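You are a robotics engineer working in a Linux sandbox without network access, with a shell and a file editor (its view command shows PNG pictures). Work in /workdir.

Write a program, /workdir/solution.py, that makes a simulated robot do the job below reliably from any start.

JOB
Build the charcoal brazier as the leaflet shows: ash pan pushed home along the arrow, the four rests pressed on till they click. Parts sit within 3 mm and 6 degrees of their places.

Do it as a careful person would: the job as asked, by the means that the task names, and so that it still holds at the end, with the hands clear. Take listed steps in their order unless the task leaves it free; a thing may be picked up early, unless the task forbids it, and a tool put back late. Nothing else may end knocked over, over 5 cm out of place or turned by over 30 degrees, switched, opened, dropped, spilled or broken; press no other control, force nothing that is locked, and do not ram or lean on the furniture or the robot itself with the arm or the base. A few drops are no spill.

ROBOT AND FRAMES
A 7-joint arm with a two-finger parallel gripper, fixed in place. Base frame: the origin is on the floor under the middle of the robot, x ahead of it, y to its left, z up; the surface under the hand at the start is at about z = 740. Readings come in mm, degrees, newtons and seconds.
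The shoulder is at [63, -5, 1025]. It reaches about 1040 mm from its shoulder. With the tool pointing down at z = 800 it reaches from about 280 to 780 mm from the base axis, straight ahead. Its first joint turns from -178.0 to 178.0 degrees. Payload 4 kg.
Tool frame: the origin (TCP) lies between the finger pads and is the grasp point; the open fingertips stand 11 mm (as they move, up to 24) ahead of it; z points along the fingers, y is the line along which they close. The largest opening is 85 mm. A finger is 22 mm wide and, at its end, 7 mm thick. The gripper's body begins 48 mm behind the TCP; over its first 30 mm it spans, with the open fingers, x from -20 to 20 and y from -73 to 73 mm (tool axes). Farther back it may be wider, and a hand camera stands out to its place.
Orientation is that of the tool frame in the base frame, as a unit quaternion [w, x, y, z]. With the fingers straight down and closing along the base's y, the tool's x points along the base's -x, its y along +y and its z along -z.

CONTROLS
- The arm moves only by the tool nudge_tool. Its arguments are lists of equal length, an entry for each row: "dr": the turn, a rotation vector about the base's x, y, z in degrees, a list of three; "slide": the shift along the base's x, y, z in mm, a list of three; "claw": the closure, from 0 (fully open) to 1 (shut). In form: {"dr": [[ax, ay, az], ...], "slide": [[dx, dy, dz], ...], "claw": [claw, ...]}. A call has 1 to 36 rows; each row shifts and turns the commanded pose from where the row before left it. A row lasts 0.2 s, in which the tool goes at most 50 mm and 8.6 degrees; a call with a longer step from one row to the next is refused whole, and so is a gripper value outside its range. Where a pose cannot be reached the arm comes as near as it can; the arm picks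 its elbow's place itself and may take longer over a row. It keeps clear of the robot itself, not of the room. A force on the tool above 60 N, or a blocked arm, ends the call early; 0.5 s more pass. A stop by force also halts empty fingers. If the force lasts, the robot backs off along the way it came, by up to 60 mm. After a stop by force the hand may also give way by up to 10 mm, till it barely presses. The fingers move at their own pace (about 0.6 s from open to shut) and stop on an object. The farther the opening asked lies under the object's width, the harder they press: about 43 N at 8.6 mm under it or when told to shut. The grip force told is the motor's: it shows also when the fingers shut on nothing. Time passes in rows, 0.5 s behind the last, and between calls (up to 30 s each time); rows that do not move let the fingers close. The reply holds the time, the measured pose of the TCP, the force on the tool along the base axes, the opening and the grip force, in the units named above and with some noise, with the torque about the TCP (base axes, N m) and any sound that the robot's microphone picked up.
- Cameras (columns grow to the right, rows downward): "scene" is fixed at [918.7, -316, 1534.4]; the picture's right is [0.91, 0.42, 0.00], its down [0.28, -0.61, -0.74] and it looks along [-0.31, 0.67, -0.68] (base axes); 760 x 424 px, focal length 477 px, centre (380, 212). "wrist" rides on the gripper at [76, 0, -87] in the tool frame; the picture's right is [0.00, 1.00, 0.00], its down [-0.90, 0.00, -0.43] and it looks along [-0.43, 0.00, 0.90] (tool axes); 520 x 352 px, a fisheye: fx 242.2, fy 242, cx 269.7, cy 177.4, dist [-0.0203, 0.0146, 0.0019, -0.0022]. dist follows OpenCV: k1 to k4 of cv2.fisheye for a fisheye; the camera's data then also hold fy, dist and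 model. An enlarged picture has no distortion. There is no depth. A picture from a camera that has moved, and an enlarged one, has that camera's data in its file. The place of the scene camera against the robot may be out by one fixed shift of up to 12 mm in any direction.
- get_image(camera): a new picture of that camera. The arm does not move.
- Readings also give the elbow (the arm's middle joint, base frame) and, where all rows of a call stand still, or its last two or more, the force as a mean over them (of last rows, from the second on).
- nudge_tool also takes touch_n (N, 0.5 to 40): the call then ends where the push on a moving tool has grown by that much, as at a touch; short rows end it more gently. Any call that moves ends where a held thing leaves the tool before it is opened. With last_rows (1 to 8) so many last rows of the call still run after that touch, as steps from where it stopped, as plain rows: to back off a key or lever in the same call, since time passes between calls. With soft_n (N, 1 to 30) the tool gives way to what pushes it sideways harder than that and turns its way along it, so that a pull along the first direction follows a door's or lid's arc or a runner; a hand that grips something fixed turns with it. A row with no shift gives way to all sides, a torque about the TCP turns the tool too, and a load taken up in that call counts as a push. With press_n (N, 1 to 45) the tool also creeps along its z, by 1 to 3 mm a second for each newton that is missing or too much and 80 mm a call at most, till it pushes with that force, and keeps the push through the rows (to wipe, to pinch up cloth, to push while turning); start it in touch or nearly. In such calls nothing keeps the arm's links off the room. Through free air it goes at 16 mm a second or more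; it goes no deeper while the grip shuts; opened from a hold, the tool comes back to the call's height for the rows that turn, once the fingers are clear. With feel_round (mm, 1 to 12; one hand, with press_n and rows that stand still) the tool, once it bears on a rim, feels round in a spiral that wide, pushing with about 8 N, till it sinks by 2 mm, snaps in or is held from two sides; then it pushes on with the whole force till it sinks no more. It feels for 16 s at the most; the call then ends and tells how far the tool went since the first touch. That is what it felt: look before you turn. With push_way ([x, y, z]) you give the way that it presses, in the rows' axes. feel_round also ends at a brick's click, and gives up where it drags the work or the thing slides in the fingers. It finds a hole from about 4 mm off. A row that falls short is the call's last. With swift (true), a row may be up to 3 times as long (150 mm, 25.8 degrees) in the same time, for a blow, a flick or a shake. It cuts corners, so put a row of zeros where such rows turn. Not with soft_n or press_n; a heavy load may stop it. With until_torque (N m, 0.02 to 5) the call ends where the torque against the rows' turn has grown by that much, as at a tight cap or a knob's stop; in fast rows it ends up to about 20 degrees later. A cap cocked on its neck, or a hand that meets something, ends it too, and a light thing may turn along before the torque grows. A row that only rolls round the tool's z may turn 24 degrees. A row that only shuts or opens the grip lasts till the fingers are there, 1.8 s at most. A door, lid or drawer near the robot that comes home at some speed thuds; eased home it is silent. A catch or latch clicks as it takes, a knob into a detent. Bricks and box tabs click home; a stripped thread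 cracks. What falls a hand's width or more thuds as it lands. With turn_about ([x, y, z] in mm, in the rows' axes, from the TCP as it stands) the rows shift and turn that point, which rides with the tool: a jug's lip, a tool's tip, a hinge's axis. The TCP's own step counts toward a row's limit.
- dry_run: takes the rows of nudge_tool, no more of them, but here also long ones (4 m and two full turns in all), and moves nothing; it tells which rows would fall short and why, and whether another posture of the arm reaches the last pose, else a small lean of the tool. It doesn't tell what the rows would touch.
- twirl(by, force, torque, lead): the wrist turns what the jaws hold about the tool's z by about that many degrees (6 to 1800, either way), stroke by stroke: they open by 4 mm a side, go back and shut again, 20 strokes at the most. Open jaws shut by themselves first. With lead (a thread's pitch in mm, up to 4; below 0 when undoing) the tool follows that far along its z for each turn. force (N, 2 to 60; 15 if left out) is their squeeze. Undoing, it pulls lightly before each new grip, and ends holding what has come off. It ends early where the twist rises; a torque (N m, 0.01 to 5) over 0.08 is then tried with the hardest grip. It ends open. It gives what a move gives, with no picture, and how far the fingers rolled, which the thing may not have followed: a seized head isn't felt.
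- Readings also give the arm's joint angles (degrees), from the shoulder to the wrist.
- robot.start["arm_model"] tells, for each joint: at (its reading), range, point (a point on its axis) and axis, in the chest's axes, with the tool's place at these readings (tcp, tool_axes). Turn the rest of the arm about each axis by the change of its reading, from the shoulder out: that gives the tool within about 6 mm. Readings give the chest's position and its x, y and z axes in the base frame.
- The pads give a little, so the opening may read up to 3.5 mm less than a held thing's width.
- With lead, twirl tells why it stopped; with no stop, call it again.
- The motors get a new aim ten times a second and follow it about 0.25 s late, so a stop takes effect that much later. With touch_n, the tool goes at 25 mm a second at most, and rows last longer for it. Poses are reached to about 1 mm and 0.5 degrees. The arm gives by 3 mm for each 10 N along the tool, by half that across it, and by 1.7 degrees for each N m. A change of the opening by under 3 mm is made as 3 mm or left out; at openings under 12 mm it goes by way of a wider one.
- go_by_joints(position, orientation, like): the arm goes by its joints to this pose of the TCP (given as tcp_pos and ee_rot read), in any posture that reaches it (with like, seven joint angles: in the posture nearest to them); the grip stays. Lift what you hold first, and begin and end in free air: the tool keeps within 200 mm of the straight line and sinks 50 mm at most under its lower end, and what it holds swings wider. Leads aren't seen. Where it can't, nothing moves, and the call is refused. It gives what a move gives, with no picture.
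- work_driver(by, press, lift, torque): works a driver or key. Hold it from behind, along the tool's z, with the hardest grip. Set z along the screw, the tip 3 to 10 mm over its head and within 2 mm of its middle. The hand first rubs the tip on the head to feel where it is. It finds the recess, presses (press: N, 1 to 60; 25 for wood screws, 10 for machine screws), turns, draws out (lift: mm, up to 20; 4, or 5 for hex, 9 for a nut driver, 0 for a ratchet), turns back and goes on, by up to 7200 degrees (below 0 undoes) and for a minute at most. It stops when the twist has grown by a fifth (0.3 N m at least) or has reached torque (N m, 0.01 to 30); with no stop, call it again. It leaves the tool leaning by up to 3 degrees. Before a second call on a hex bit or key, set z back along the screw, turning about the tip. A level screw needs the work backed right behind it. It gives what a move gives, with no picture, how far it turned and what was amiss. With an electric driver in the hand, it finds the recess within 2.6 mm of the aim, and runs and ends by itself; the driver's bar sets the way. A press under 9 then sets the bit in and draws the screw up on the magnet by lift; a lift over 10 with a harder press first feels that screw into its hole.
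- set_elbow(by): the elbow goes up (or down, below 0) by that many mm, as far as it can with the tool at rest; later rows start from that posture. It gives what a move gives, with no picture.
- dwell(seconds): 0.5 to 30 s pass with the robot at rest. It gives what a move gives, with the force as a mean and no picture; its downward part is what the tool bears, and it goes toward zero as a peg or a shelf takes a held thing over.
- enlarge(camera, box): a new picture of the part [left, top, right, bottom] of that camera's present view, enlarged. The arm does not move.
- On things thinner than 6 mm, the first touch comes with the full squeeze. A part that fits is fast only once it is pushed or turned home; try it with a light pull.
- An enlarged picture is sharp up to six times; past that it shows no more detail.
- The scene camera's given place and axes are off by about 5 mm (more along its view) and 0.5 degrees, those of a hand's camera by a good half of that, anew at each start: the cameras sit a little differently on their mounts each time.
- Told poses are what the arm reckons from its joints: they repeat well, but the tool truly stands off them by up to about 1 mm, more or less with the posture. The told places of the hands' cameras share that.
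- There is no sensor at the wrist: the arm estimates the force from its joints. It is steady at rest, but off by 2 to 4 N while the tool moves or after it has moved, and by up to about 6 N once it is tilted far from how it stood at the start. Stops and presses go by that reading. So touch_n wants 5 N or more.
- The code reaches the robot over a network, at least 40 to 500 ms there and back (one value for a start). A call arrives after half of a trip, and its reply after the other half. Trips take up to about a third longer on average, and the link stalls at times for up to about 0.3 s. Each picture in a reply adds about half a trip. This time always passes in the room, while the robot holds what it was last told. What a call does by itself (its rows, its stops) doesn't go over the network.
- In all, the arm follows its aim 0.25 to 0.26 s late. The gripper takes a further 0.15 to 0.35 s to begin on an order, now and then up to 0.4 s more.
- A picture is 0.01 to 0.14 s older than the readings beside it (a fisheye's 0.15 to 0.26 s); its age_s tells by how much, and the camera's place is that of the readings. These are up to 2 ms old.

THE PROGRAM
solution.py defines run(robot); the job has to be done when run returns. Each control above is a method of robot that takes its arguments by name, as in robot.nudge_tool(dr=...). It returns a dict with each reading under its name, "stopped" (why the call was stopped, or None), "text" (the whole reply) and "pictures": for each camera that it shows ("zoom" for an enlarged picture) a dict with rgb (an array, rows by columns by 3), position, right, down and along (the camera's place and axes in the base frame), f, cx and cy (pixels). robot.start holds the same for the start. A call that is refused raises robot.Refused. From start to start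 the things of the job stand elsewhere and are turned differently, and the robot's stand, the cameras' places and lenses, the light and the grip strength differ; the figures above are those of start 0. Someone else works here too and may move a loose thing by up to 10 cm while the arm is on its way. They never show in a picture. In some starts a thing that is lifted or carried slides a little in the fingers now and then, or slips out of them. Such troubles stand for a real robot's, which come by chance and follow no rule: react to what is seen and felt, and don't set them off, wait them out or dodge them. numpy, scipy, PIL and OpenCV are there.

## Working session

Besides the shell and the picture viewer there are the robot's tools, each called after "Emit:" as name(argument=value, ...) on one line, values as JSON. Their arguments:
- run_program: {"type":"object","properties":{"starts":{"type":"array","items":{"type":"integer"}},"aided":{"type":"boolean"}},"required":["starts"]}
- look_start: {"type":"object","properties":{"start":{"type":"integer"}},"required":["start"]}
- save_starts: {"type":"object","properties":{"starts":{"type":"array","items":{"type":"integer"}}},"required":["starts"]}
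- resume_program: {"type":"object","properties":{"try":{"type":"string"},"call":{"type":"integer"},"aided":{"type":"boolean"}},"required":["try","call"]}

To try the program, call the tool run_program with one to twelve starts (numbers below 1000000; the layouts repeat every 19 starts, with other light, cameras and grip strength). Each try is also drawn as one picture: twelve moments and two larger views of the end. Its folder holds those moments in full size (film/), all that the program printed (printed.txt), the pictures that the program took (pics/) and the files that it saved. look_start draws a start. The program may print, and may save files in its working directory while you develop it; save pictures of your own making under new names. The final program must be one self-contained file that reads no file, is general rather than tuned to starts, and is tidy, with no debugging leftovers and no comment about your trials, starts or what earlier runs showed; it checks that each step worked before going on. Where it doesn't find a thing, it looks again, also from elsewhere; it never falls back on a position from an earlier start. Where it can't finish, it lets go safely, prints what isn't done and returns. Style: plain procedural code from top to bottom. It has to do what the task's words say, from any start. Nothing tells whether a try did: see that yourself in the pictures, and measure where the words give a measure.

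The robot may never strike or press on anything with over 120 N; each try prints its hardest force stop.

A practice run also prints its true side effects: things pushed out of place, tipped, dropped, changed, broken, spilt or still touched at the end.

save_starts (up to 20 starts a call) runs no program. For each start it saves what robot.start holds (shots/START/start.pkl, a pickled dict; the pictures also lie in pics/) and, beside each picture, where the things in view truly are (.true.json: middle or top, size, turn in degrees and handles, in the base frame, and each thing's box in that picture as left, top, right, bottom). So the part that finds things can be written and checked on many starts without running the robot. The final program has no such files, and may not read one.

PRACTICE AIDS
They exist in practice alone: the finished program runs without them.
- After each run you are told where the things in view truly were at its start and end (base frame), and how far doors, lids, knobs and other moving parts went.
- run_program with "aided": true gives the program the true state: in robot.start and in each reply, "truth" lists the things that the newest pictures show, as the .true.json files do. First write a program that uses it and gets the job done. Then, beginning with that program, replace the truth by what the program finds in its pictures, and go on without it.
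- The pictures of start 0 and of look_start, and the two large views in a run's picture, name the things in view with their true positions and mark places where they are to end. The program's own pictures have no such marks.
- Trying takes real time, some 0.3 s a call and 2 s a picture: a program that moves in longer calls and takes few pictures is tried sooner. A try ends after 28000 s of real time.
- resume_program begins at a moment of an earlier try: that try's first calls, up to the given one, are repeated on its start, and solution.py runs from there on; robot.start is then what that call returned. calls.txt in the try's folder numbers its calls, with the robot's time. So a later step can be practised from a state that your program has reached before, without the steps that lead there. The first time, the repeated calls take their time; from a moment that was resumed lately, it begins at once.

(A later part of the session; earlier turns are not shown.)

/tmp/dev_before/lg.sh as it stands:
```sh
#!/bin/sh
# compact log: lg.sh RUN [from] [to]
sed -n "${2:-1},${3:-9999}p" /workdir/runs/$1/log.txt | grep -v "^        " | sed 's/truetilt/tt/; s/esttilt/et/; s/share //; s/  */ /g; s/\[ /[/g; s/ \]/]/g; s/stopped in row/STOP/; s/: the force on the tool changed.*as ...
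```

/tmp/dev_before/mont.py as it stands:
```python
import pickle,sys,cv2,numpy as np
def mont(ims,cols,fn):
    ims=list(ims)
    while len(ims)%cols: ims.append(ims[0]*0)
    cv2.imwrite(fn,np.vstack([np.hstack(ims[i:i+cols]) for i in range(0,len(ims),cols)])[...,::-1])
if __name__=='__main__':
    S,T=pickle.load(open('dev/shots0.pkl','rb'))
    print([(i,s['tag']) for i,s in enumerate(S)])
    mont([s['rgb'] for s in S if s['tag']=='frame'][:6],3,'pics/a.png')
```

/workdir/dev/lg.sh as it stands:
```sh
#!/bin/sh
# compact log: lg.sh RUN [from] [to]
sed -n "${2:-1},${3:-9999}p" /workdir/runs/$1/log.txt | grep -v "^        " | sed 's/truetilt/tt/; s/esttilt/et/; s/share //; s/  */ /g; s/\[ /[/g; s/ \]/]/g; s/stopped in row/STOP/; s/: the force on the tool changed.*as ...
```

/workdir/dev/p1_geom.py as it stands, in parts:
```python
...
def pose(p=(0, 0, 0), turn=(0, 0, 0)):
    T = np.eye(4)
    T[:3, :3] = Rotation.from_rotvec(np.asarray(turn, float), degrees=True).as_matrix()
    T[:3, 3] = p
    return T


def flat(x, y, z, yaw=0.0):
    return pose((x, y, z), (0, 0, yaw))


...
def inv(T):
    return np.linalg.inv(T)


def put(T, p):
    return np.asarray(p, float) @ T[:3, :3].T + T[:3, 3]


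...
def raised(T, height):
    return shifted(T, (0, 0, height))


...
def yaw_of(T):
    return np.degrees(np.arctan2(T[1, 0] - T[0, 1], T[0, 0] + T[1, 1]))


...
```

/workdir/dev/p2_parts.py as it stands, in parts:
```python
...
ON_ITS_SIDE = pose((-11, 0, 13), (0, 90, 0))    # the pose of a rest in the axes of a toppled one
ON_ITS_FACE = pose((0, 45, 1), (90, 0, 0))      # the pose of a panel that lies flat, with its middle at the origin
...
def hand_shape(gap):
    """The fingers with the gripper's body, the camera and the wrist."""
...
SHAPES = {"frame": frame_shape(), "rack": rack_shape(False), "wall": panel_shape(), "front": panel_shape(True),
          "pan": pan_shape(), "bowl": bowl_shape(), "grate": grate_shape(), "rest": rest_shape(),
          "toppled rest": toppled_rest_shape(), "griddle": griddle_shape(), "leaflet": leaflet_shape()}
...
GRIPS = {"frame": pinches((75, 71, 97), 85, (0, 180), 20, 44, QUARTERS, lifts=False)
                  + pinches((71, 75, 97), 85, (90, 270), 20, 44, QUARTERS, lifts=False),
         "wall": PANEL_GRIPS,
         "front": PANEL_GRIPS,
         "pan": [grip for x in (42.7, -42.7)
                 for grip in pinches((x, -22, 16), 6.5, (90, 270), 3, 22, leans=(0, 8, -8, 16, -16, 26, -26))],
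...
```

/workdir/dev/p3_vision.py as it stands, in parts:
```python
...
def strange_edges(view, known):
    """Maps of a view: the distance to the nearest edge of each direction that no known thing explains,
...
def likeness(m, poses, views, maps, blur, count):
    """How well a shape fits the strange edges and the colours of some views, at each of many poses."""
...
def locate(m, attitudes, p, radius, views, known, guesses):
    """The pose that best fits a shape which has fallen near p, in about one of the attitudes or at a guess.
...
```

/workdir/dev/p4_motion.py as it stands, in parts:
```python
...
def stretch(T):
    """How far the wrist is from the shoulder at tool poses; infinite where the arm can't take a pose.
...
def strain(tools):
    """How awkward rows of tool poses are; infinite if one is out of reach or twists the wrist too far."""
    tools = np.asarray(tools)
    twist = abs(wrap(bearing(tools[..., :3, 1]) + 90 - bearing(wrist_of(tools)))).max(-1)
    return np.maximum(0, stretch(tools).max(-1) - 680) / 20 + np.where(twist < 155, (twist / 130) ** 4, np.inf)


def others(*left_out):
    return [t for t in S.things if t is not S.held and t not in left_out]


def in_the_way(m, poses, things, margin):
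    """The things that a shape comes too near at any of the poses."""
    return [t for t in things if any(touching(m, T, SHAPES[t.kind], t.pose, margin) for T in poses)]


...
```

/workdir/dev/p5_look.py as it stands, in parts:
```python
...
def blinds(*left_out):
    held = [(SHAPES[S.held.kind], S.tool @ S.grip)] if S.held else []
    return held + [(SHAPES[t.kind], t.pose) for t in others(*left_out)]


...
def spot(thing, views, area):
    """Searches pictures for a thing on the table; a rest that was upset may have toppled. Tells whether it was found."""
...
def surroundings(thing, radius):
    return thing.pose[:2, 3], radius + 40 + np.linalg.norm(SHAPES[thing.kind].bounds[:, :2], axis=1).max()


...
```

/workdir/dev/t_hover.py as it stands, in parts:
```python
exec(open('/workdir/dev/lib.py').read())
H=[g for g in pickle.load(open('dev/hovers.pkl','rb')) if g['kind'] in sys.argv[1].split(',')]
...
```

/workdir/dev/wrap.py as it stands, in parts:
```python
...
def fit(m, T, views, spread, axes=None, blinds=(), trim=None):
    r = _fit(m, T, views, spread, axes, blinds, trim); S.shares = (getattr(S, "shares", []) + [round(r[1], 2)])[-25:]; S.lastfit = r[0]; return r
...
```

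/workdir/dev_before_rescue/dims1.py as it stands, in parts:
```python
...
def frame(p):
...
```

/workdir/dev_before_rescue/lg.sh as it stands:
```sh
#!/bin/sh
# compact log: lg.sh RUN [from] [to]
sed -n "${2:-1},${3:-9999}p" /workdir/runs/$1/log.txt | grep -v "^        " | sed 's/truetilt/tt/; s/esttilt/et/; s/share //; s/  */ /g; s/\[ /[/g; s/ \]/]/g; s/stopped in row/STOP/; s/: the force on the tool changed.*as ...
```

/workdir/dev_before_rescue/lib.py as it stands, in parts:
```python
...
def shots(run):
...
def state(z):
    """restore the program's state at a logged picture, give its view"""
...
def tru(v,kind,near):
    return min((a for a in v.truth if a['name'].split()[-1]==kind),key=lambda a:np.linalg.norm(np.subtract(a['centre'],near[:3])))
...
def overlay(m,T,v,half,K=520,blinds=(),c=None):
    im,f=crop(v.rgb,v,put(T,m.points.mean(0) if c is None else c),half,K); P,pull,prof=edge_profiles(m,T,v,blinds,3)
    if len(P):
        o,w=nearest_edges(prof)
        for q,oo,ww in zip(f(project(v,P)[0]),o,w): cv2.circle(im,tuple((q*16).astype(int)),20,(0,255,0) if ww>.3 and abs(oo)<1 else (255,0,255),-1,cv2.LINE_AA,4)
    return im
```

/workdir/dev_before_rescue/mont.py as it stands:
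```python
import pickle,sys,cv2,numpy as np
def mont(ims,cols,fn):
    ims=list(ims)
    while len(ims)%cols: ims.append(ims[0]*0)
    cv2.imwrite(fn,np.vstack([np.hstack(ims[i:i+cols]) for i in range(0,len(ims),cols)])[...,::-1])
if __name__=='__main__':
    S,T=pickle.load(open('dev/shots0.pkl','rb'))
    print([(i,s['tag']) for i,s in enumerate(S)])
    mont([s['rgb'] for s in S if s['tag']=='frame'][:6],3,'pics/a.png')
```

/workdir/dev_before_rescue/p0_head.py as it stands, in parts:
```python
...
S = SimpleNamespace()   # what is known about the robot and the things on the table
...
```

View /tmp/m1.png

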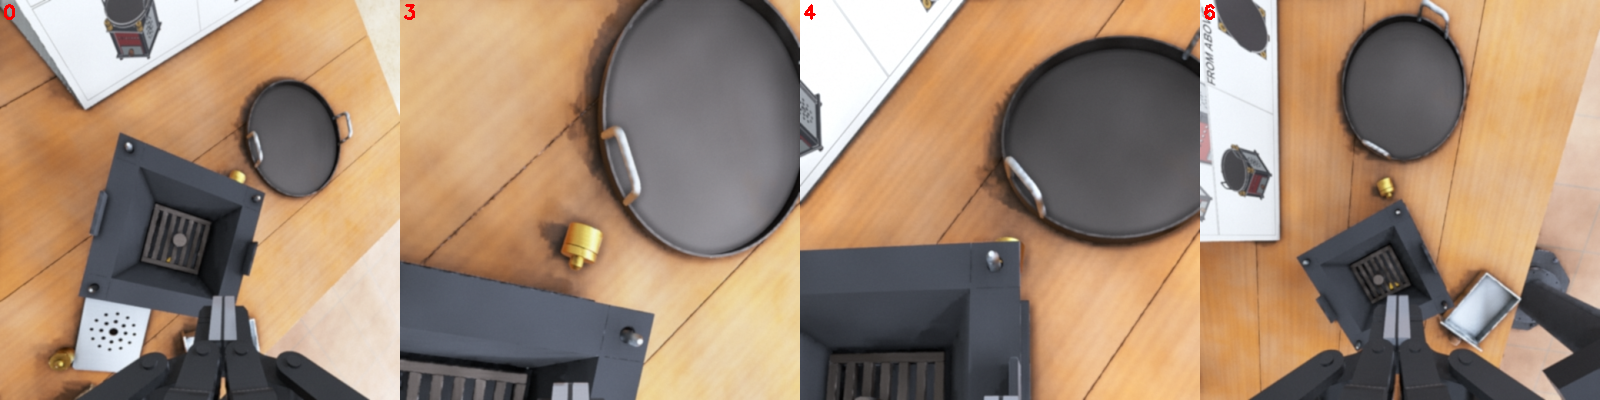

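View /tmp/m.png

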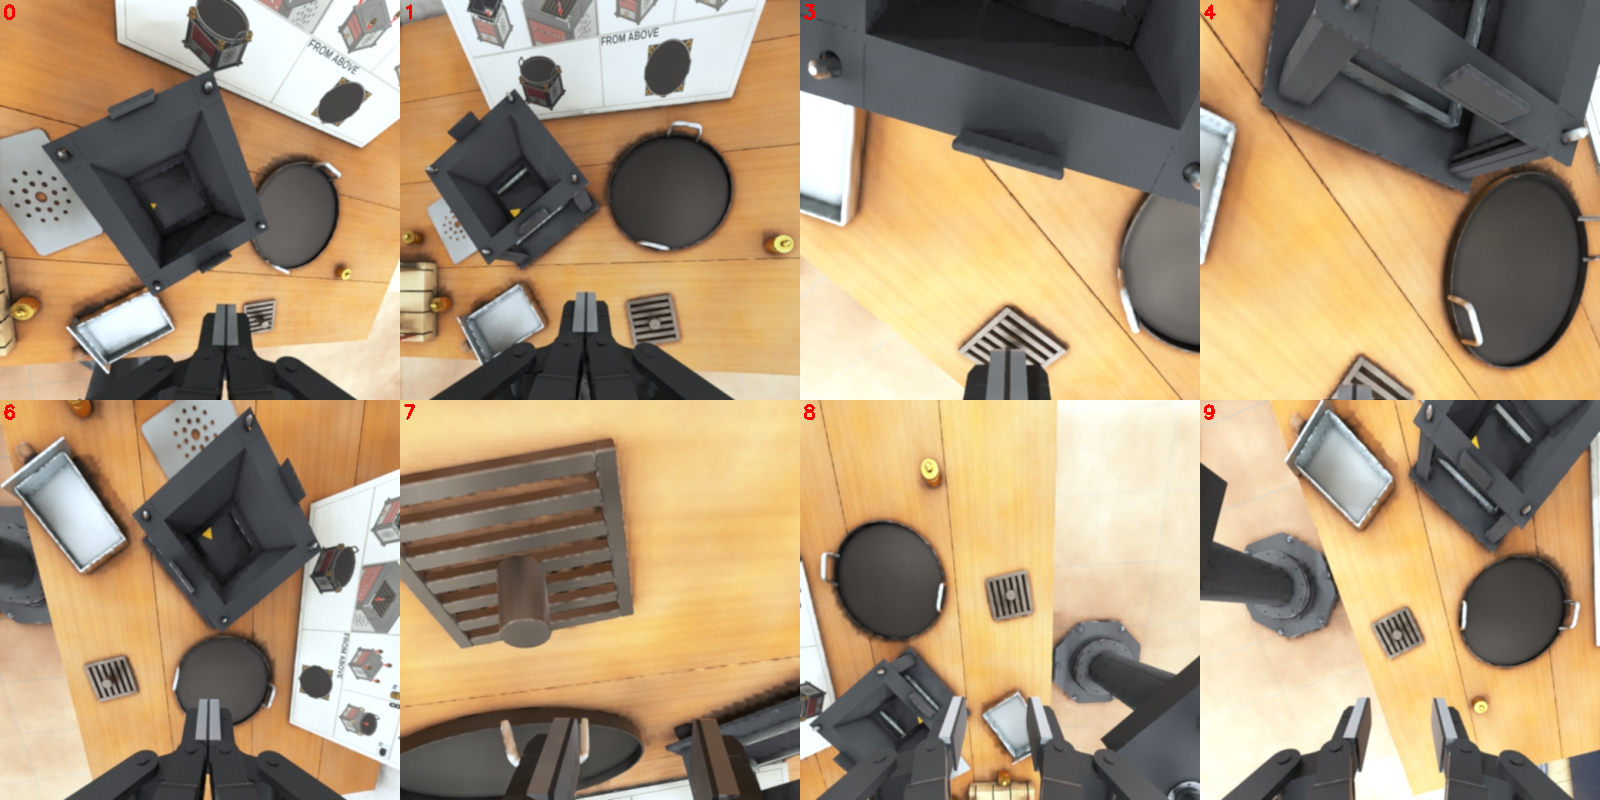

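```bash
cd /workdir; cat > /tmp/t.py <<'EOF'
exec(open('/workdir/dev/lib.py').read())
Z=shots('047_start57'); v=state(Z[-1]); S.table=ConvexHull([(100,-400),(100,750),(850,750),(850,-400)]).equations
print([(t.kind,t.state,t.pose[:2,3].round()) for t in S.things])
t=S.things[-1]; t.upset=True; print(spot(t,[v],surroundings(t,170)),t.kind,t.pose[:3,3],yaw_of(t.pose), put(inv(S.frame.pose),t.pose[:3,3]), yaw_of(inv(S.frame.pose)@t.pose))
for g in GRIPS[t.kind]:
    takes=np.array([raised(t.pose@flat(0,0,h),up) for h,up in ((0,0),(25,0),(50,0),(50,40))])@g.pose
    print(g.lean,g.opening,np.round(g.pose[:3,2],2),'strain %.1f'%strain(takes),stretch(takes).round(),[[u.kind for u in in_the_way(hand_shape(g.opening),[T],others(t),3.5)] for T in takes])
EOF
python /tmp/t.py; dev/lg.sh 047_start57 | head -12
```

```text
[('frame', 'loose', array([620., 355.])), ('bowl', 'built', array([620., 355.])), ('griddle', 'loose', array([829., 153.])), ('pan', 'loose', array([437., 264.])), ('rack', 'fixed', array([280., 463.])), ('wall', 'racked', array([322., 506.])), ('wall', 'built', array([694., 344.])), ('front', 'racked', array([238., 421.])), ('rest', 'loose', array([225., 642.])), ('rest', 'loose', array([278., 681.])), ('rest', 'loose', array([433., 496.])), ('leaflet', 'fixed', array([1000.,  413.])), ('rest', 'loose', array([682., 270.]))]
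True toppled rest [734.01 263.09 740.  ] -102.1520973044551 [ 73.11 127.37  -0.  ] -3.12843802825164
0 44 [ 0.  0. -1.] strain inf [inf inf inf inf] [['frame', 'bowl', 'griddle', 'wall'], ['frame', 'bowl', 'wall'], ['frame', 'bowl', 'wall'], ['bowl']]
12 44 [ 0.21  0.   -0.98] strain inf [inf inf inf inf] [['frame', 'bowl', 'wall'], ['frame', 'bowl', 'wall'], ['frame', 'bowl', 'wall'], ['bowl']]
12 44 [-0.21  0.   -0.98] strain 1.8 [690. 692. 695. 702.] [['frame', 'bowl', 'griddle', 'wall'], ['frame', 'bowl', 'wall'], ['frame', 'bowl', 'wall'], ['bowl']]
24 44 [ 0.41  0.   -0.91] strain inf [inf inf inf inf] [['frame', 'bowl', 'wall'], ['frame', 'bowl', 'wall'], ['frame', 'bowl', 'wall'], ['bowl']]
24 44 [-0.41  0.   -0.91] strain 0.6 [660. 662. 664. 670.] [['frame', 'bowl', 'griddle'], ['frame', 'bowl'], ['frame', 'bowl'], ['bowl']]
36 44 [ 0.59  0.   -0.81] strain inf [inf inf inf inf] [['frame', 'bowl', 'wall'], ['frame', 'bowl', 'wall'], ['frame', 'bowl', 'wall'], ['bowl']]
36 44 [-0.59  0.   -0.81] strain 0.5 [638. 638. 639. 643.] [['frame', 'griddle'], ['frame'], ['frame', 'bowl'], ['bowl']]
0 44 [ 0.  0. -1.] strain inf [inf inf inf inf] [['frame', 'bowl', 'griddle', 'wall'], ['frame', 'bowl', 'wall'], ['frame', 'bowl', 'wall'], ['bowl']]
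12 44 [-0.21  0.   -0.98] strain 1.1 [690. 692. 695. 702.] [['frame', 'bowl', 'griddle', 'wall'], ['frame', 'bowl', 'wall'], ['frame', 'bowl', 'wall'], ['bowl']]
12 44 [ 0.21 -0.   -0.98] strain inf [inf inf inf inf] [['frame', 'bowl', 'wall'], ['frame', 'bowl', 'wall'], ['frame', 'bowl', 'wall'], ['bowl']]
24 44 [-0.41  0.   -0.91] strain 0.1 [660. 662. 664. 670.] [['frame', 'bowl', 'griddle'], ['frame', 'bowl'], ['frame', 'bowl'], ['bowl']]
24 44 [ 0.41 -0.   -0.91] strain inf [inf inf inf inf] [['frame', 'bowl', 'wall'], ['frame', 'bowl', 'wall'], ['frame', 'bowl', 'wall'], ['bowl']]
36 44 [-0.59  0.   -0.81] strain 0.1 [638. 638. 639. 643.] [['frame', 'griddle'], ['frame'], ['frame', 'bowl'], ['bowl']]
36 44 [ 0.59 -0.   -0.81] strain inf [inf inf inf inf] [['frame', 'bowl', 'wall'], ['frame', 'bowl', 'wall'], ['frame', 'bowl', 'wall'], ['bowl']]
50 44 [-0.77  0.   -0.64] strain 0.1 [623. 621. 620. 621.] [['frame', 'griddle'], [], [], ['bowl']]
0 38 [ 0.   -0.21 -0.98] strain inf [inf inf inf inf] [['frame', 'bowl', 'griddle', 'wall'], ['frame', 'bowl'], ['bowl'], []]
12 38 [ 0.21 -0.2  -0.96] strain inf [inf inf inf inf] [['frame', 'bowl', 'wall'], ['frame', 'bowl'], ['bowl'], []]
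12 38 [-0.21 -0.2  -0.96] strain inf [inf inf inf inf] [['frame', 'bowl', 'griddle'], ['frame', 'bowl'], ['bowl'], []]
24 38 [ 0.41 -0.19 -0.89] strain inf [inf inf inf inf] [['bowl', 'wall'], ['bowl', 'wall'], ['bowl'], []]
24 38 [-0.41 -0.19 -0.89] strain inf [inf inf inf inf] [['frame', 'griddle'], ['frame', 'bowl'], ['bowl'], []]
36 38 [ 0.59 -0.17 -0.79] strain inf [inf inf inf inf] [['bowl', 'wall'], ['bowl', 'wall'], ['bowl'], []]
36 38 [-0.59 -0.17 -0.79] strain 1.2 [690. 690. 692. 695.] [['griddle'], [], ['bowl'], []]
0 38 [ 0.   -0.21 -0.98] strain inf [inf inf inf inf] [['frame', 'bowl', 'griddle', 'wall'], ['frame', 'bowl'], ['bowl'], []]
12 38 [-0.21 -0.2  -0.96] strain inf [inf inf inf inf] [['frame', 'bowl', 'griddle'], ['frame', 'bowl'], ['bowl'], []]
12 38 [ 0.21 -0.2  -0.96] strain inf [inf inf inf inf] [['frame', 'bowl', 'wall'], ['frame', 'bowl'], ['bowl'], []]
24 38 [-0.41 -0.19 -0.89] strain inf [inf inf inf inf] [['frame', 'griddle'], ['frame', 'bowl'], ['bowl'], []]
24 38 [ 0.41 -0.19 -0.89] strain inf [inf inf inf inf] [['bowl', 'wall'], ['bowl', 'wall'], ['bowl'], []]
36 38 [-0.59 -0.17 -0.79] strain 0.9 [690. 690. 692. 695.] [['griddle'], [], ['bowl'], []]
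36 38 [ 0.59 -0.17 -0.79] strain inf [inf inf inf inf] [['bowl', 'wall'], ['bowl', 'wall'], ['bowl'], []]
0 38 [ 0.    0.21 -0.98] strain 1.0 [669. 672. 675. 682.] [['frame', 'bowl', 'wall'], ['frame', 'bowl', 'wall'], ['frame', 'bowl', 'wall'], ['frame', 'bowl']]
12 38 [ 0.21  0.2  -0.96] strain inf [713.  inf  inf  inf] [['frame', 'bowl', 'wall'], ['frame', 'bowl', 'wall'], ['frame', 'bowl', 'wall'], ['bowl']]
12 38 [-0.21  0.2  -0.96] strain 0.8 [631. 634. 637. 644.] [['frame', 'bowl', 'wall'], ['frame', 'bowl', 'wall'], ['frame', 'bowl', 'wall'], ['bowl']]
24 38 [ 0.41  0.19 -0.89] strain inf [inf inf inf inf] [['frame', 'bowl', 'wall'], ['frame', 'bowl', 'wall'], ['frame', 'bowl', 'wall'], ['bowl']]
24 38 [-0.41  0.19 -0.89] strain 0.6 [602. 603. 606. 612.] [['frame', 'bowl'], ['frame', 'bowl'], ['frame', 'bowl'], ['bowl']]
36 38 [ 0.59  0.17 -0.79] strain inf [inf inf inf inf] [['frame', 'bowl', 'wall'], ['frame', 'bowl', 'wall'], ['frame', 'bowl', 'wall'], ['bowl']]
36 38 [-0.59  0.17 -0.79] strain 0.5 [583. 583. 585. 589.] [['frame'], ['frame'], ['frame', 'bowl'], ['bowl']]
0 38 [ 0.    0.21 -0.98] strain 0.1 [669. 672. 675. 682.] [['frame', 'bowl', 'wall'], ['frame', 'bowl', 'wall'], ['frame', 'bowl', 'wall'], ['frame', 'bowl']]
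12 38 [-0.21  0.2  -0.96] strain 0.0 [631. 634. 637. 644.] [['frame', 'bowl', 'wall'], ['frame', 'bowl', 'wall'], ['frame', 'bowl', 'wall'], ['bowl']]
12 38 [ 0.21  0.2  -0.96] strain inf [713.  inf  inf  inf] [['frame', 'bowl', 'wall'], ['frame', 'bowl', 'wall'], ['frame', 'bowl', 'wall'], ['bowl']]
24 38 [-0.41  0.19 -0.89] strain 0.1 [602. 603. 606. 612.] [['frame', 'bowl'], ['frame', 'bowl'], ['frame', 'bowl'], ['bowl']]
24 38 [ 0.41  0.19 -0.89] strain inf [inf inf inf inf] [['frame', 'bowl', 'wall'], ['frame', 'bowl', 'wall'], ['frame', 'bowl', 'wall'], ['bowl']]
36 38 [-0.59  0.17 -0.79] strain 0.1 [583. 583. 585. 589.] [['frame'], ['frame'], ['frame', 'bowl'], ['bowl']]
36 38 [ 0.59  0.17 -0.79] strain inf [inf inf inf inf] [['frame', 'bowl', 'wall'], ['frame', 'bowl', 'wall'], ['frame', 'bowl', 'wall'], ['bowl']]
 336 install ======== rest #2
 336 find_fallen #2 pic0
 345 confirm frame True pic2 [0.61] err [0.7 -0.7 -2.] yaw -0.0 tt 0 et 0.0
 364 seek #20
 375 spot toppled rest True pic6 0.6 err [3.4 -3.6 0.] yaw -175.2 tt 90 et 0.0
 375 find_fallen toppled rest loose err [3.4 -3.6 0.] yaw -175.2 tt 90 et 0.0
 375 !! plan_elsewhere #23 there is no better place for the toppled rest
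 375 recover #23
 375 install ======== rest #23
 375 !! plan_elsewhere #23 there is no better place for the toppled rest
 375 recover #23
 375 install ======== rest #23
```

```bash
cd /workdir; cat > /tmp/t.py <<'EOF'
exec(open('/workdir/dev/lib.py').read())
Z=shots('047_start57'); V=[state(z) for z in Z[:6]]
t=S.things[-1]; m=SHAPES['rest']; print(t.pose[:3,3]); a=tru(V[3],'rest',(730,264,753)); print(a)
att=[np.eye(4),ON_ITS_FACE]
T=locate(m,att,put(t.pose,m.middle),10,V[3:],blinds(t),[t.pose]); T,sh=fit(m,T,V[3:],(1,1,1,1,1,1),blinds=blinds(t)); print(put(T,m.middle),T[:3,2],sh)
G=flat(*a['centre'][:2],740,163)@flat(-4.5,0,0)@ON_ITS_SIDE; G,sg=fit(m,G,V[3:],(2,2,1,5,5,5),blinds=blinds(t)); print(put(G,m.middle),G[:3,2],sg)
maps=[strange_edges(v,blinds(t)) for v in V[3:]]; print(likeness(m,np.array([T,G]),V[3:],maps,2.5,400))
ims=[np.hstack([overlay(m,P,v,40,260,blinds(t),c=m.middle) for v in V[3:]]) for P in (T,G)]
cv2.imwrite('/tmp/m.png',np.hstack(ims)[...,::-1])
EOF
python /tmp/t.py
```

```text
[739.   267.68 742.05]
{'name': 'griddle rest', 'centre': [730.0, 264.0, 753.0], 'size': [26.0, 26.0, 31.0], 'yaw': 73.0, 'tilt': 90, 'foot_top_z': [737.0, 768.0]}
[733.98 263.72 754.95] [-0.2  -0.14  0.97] 0.321519136428833
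[730.95 263.8  752.7 ] [-0.96  0.28 -0.01] 0.6090394258499146
[0.18 0.22]
```

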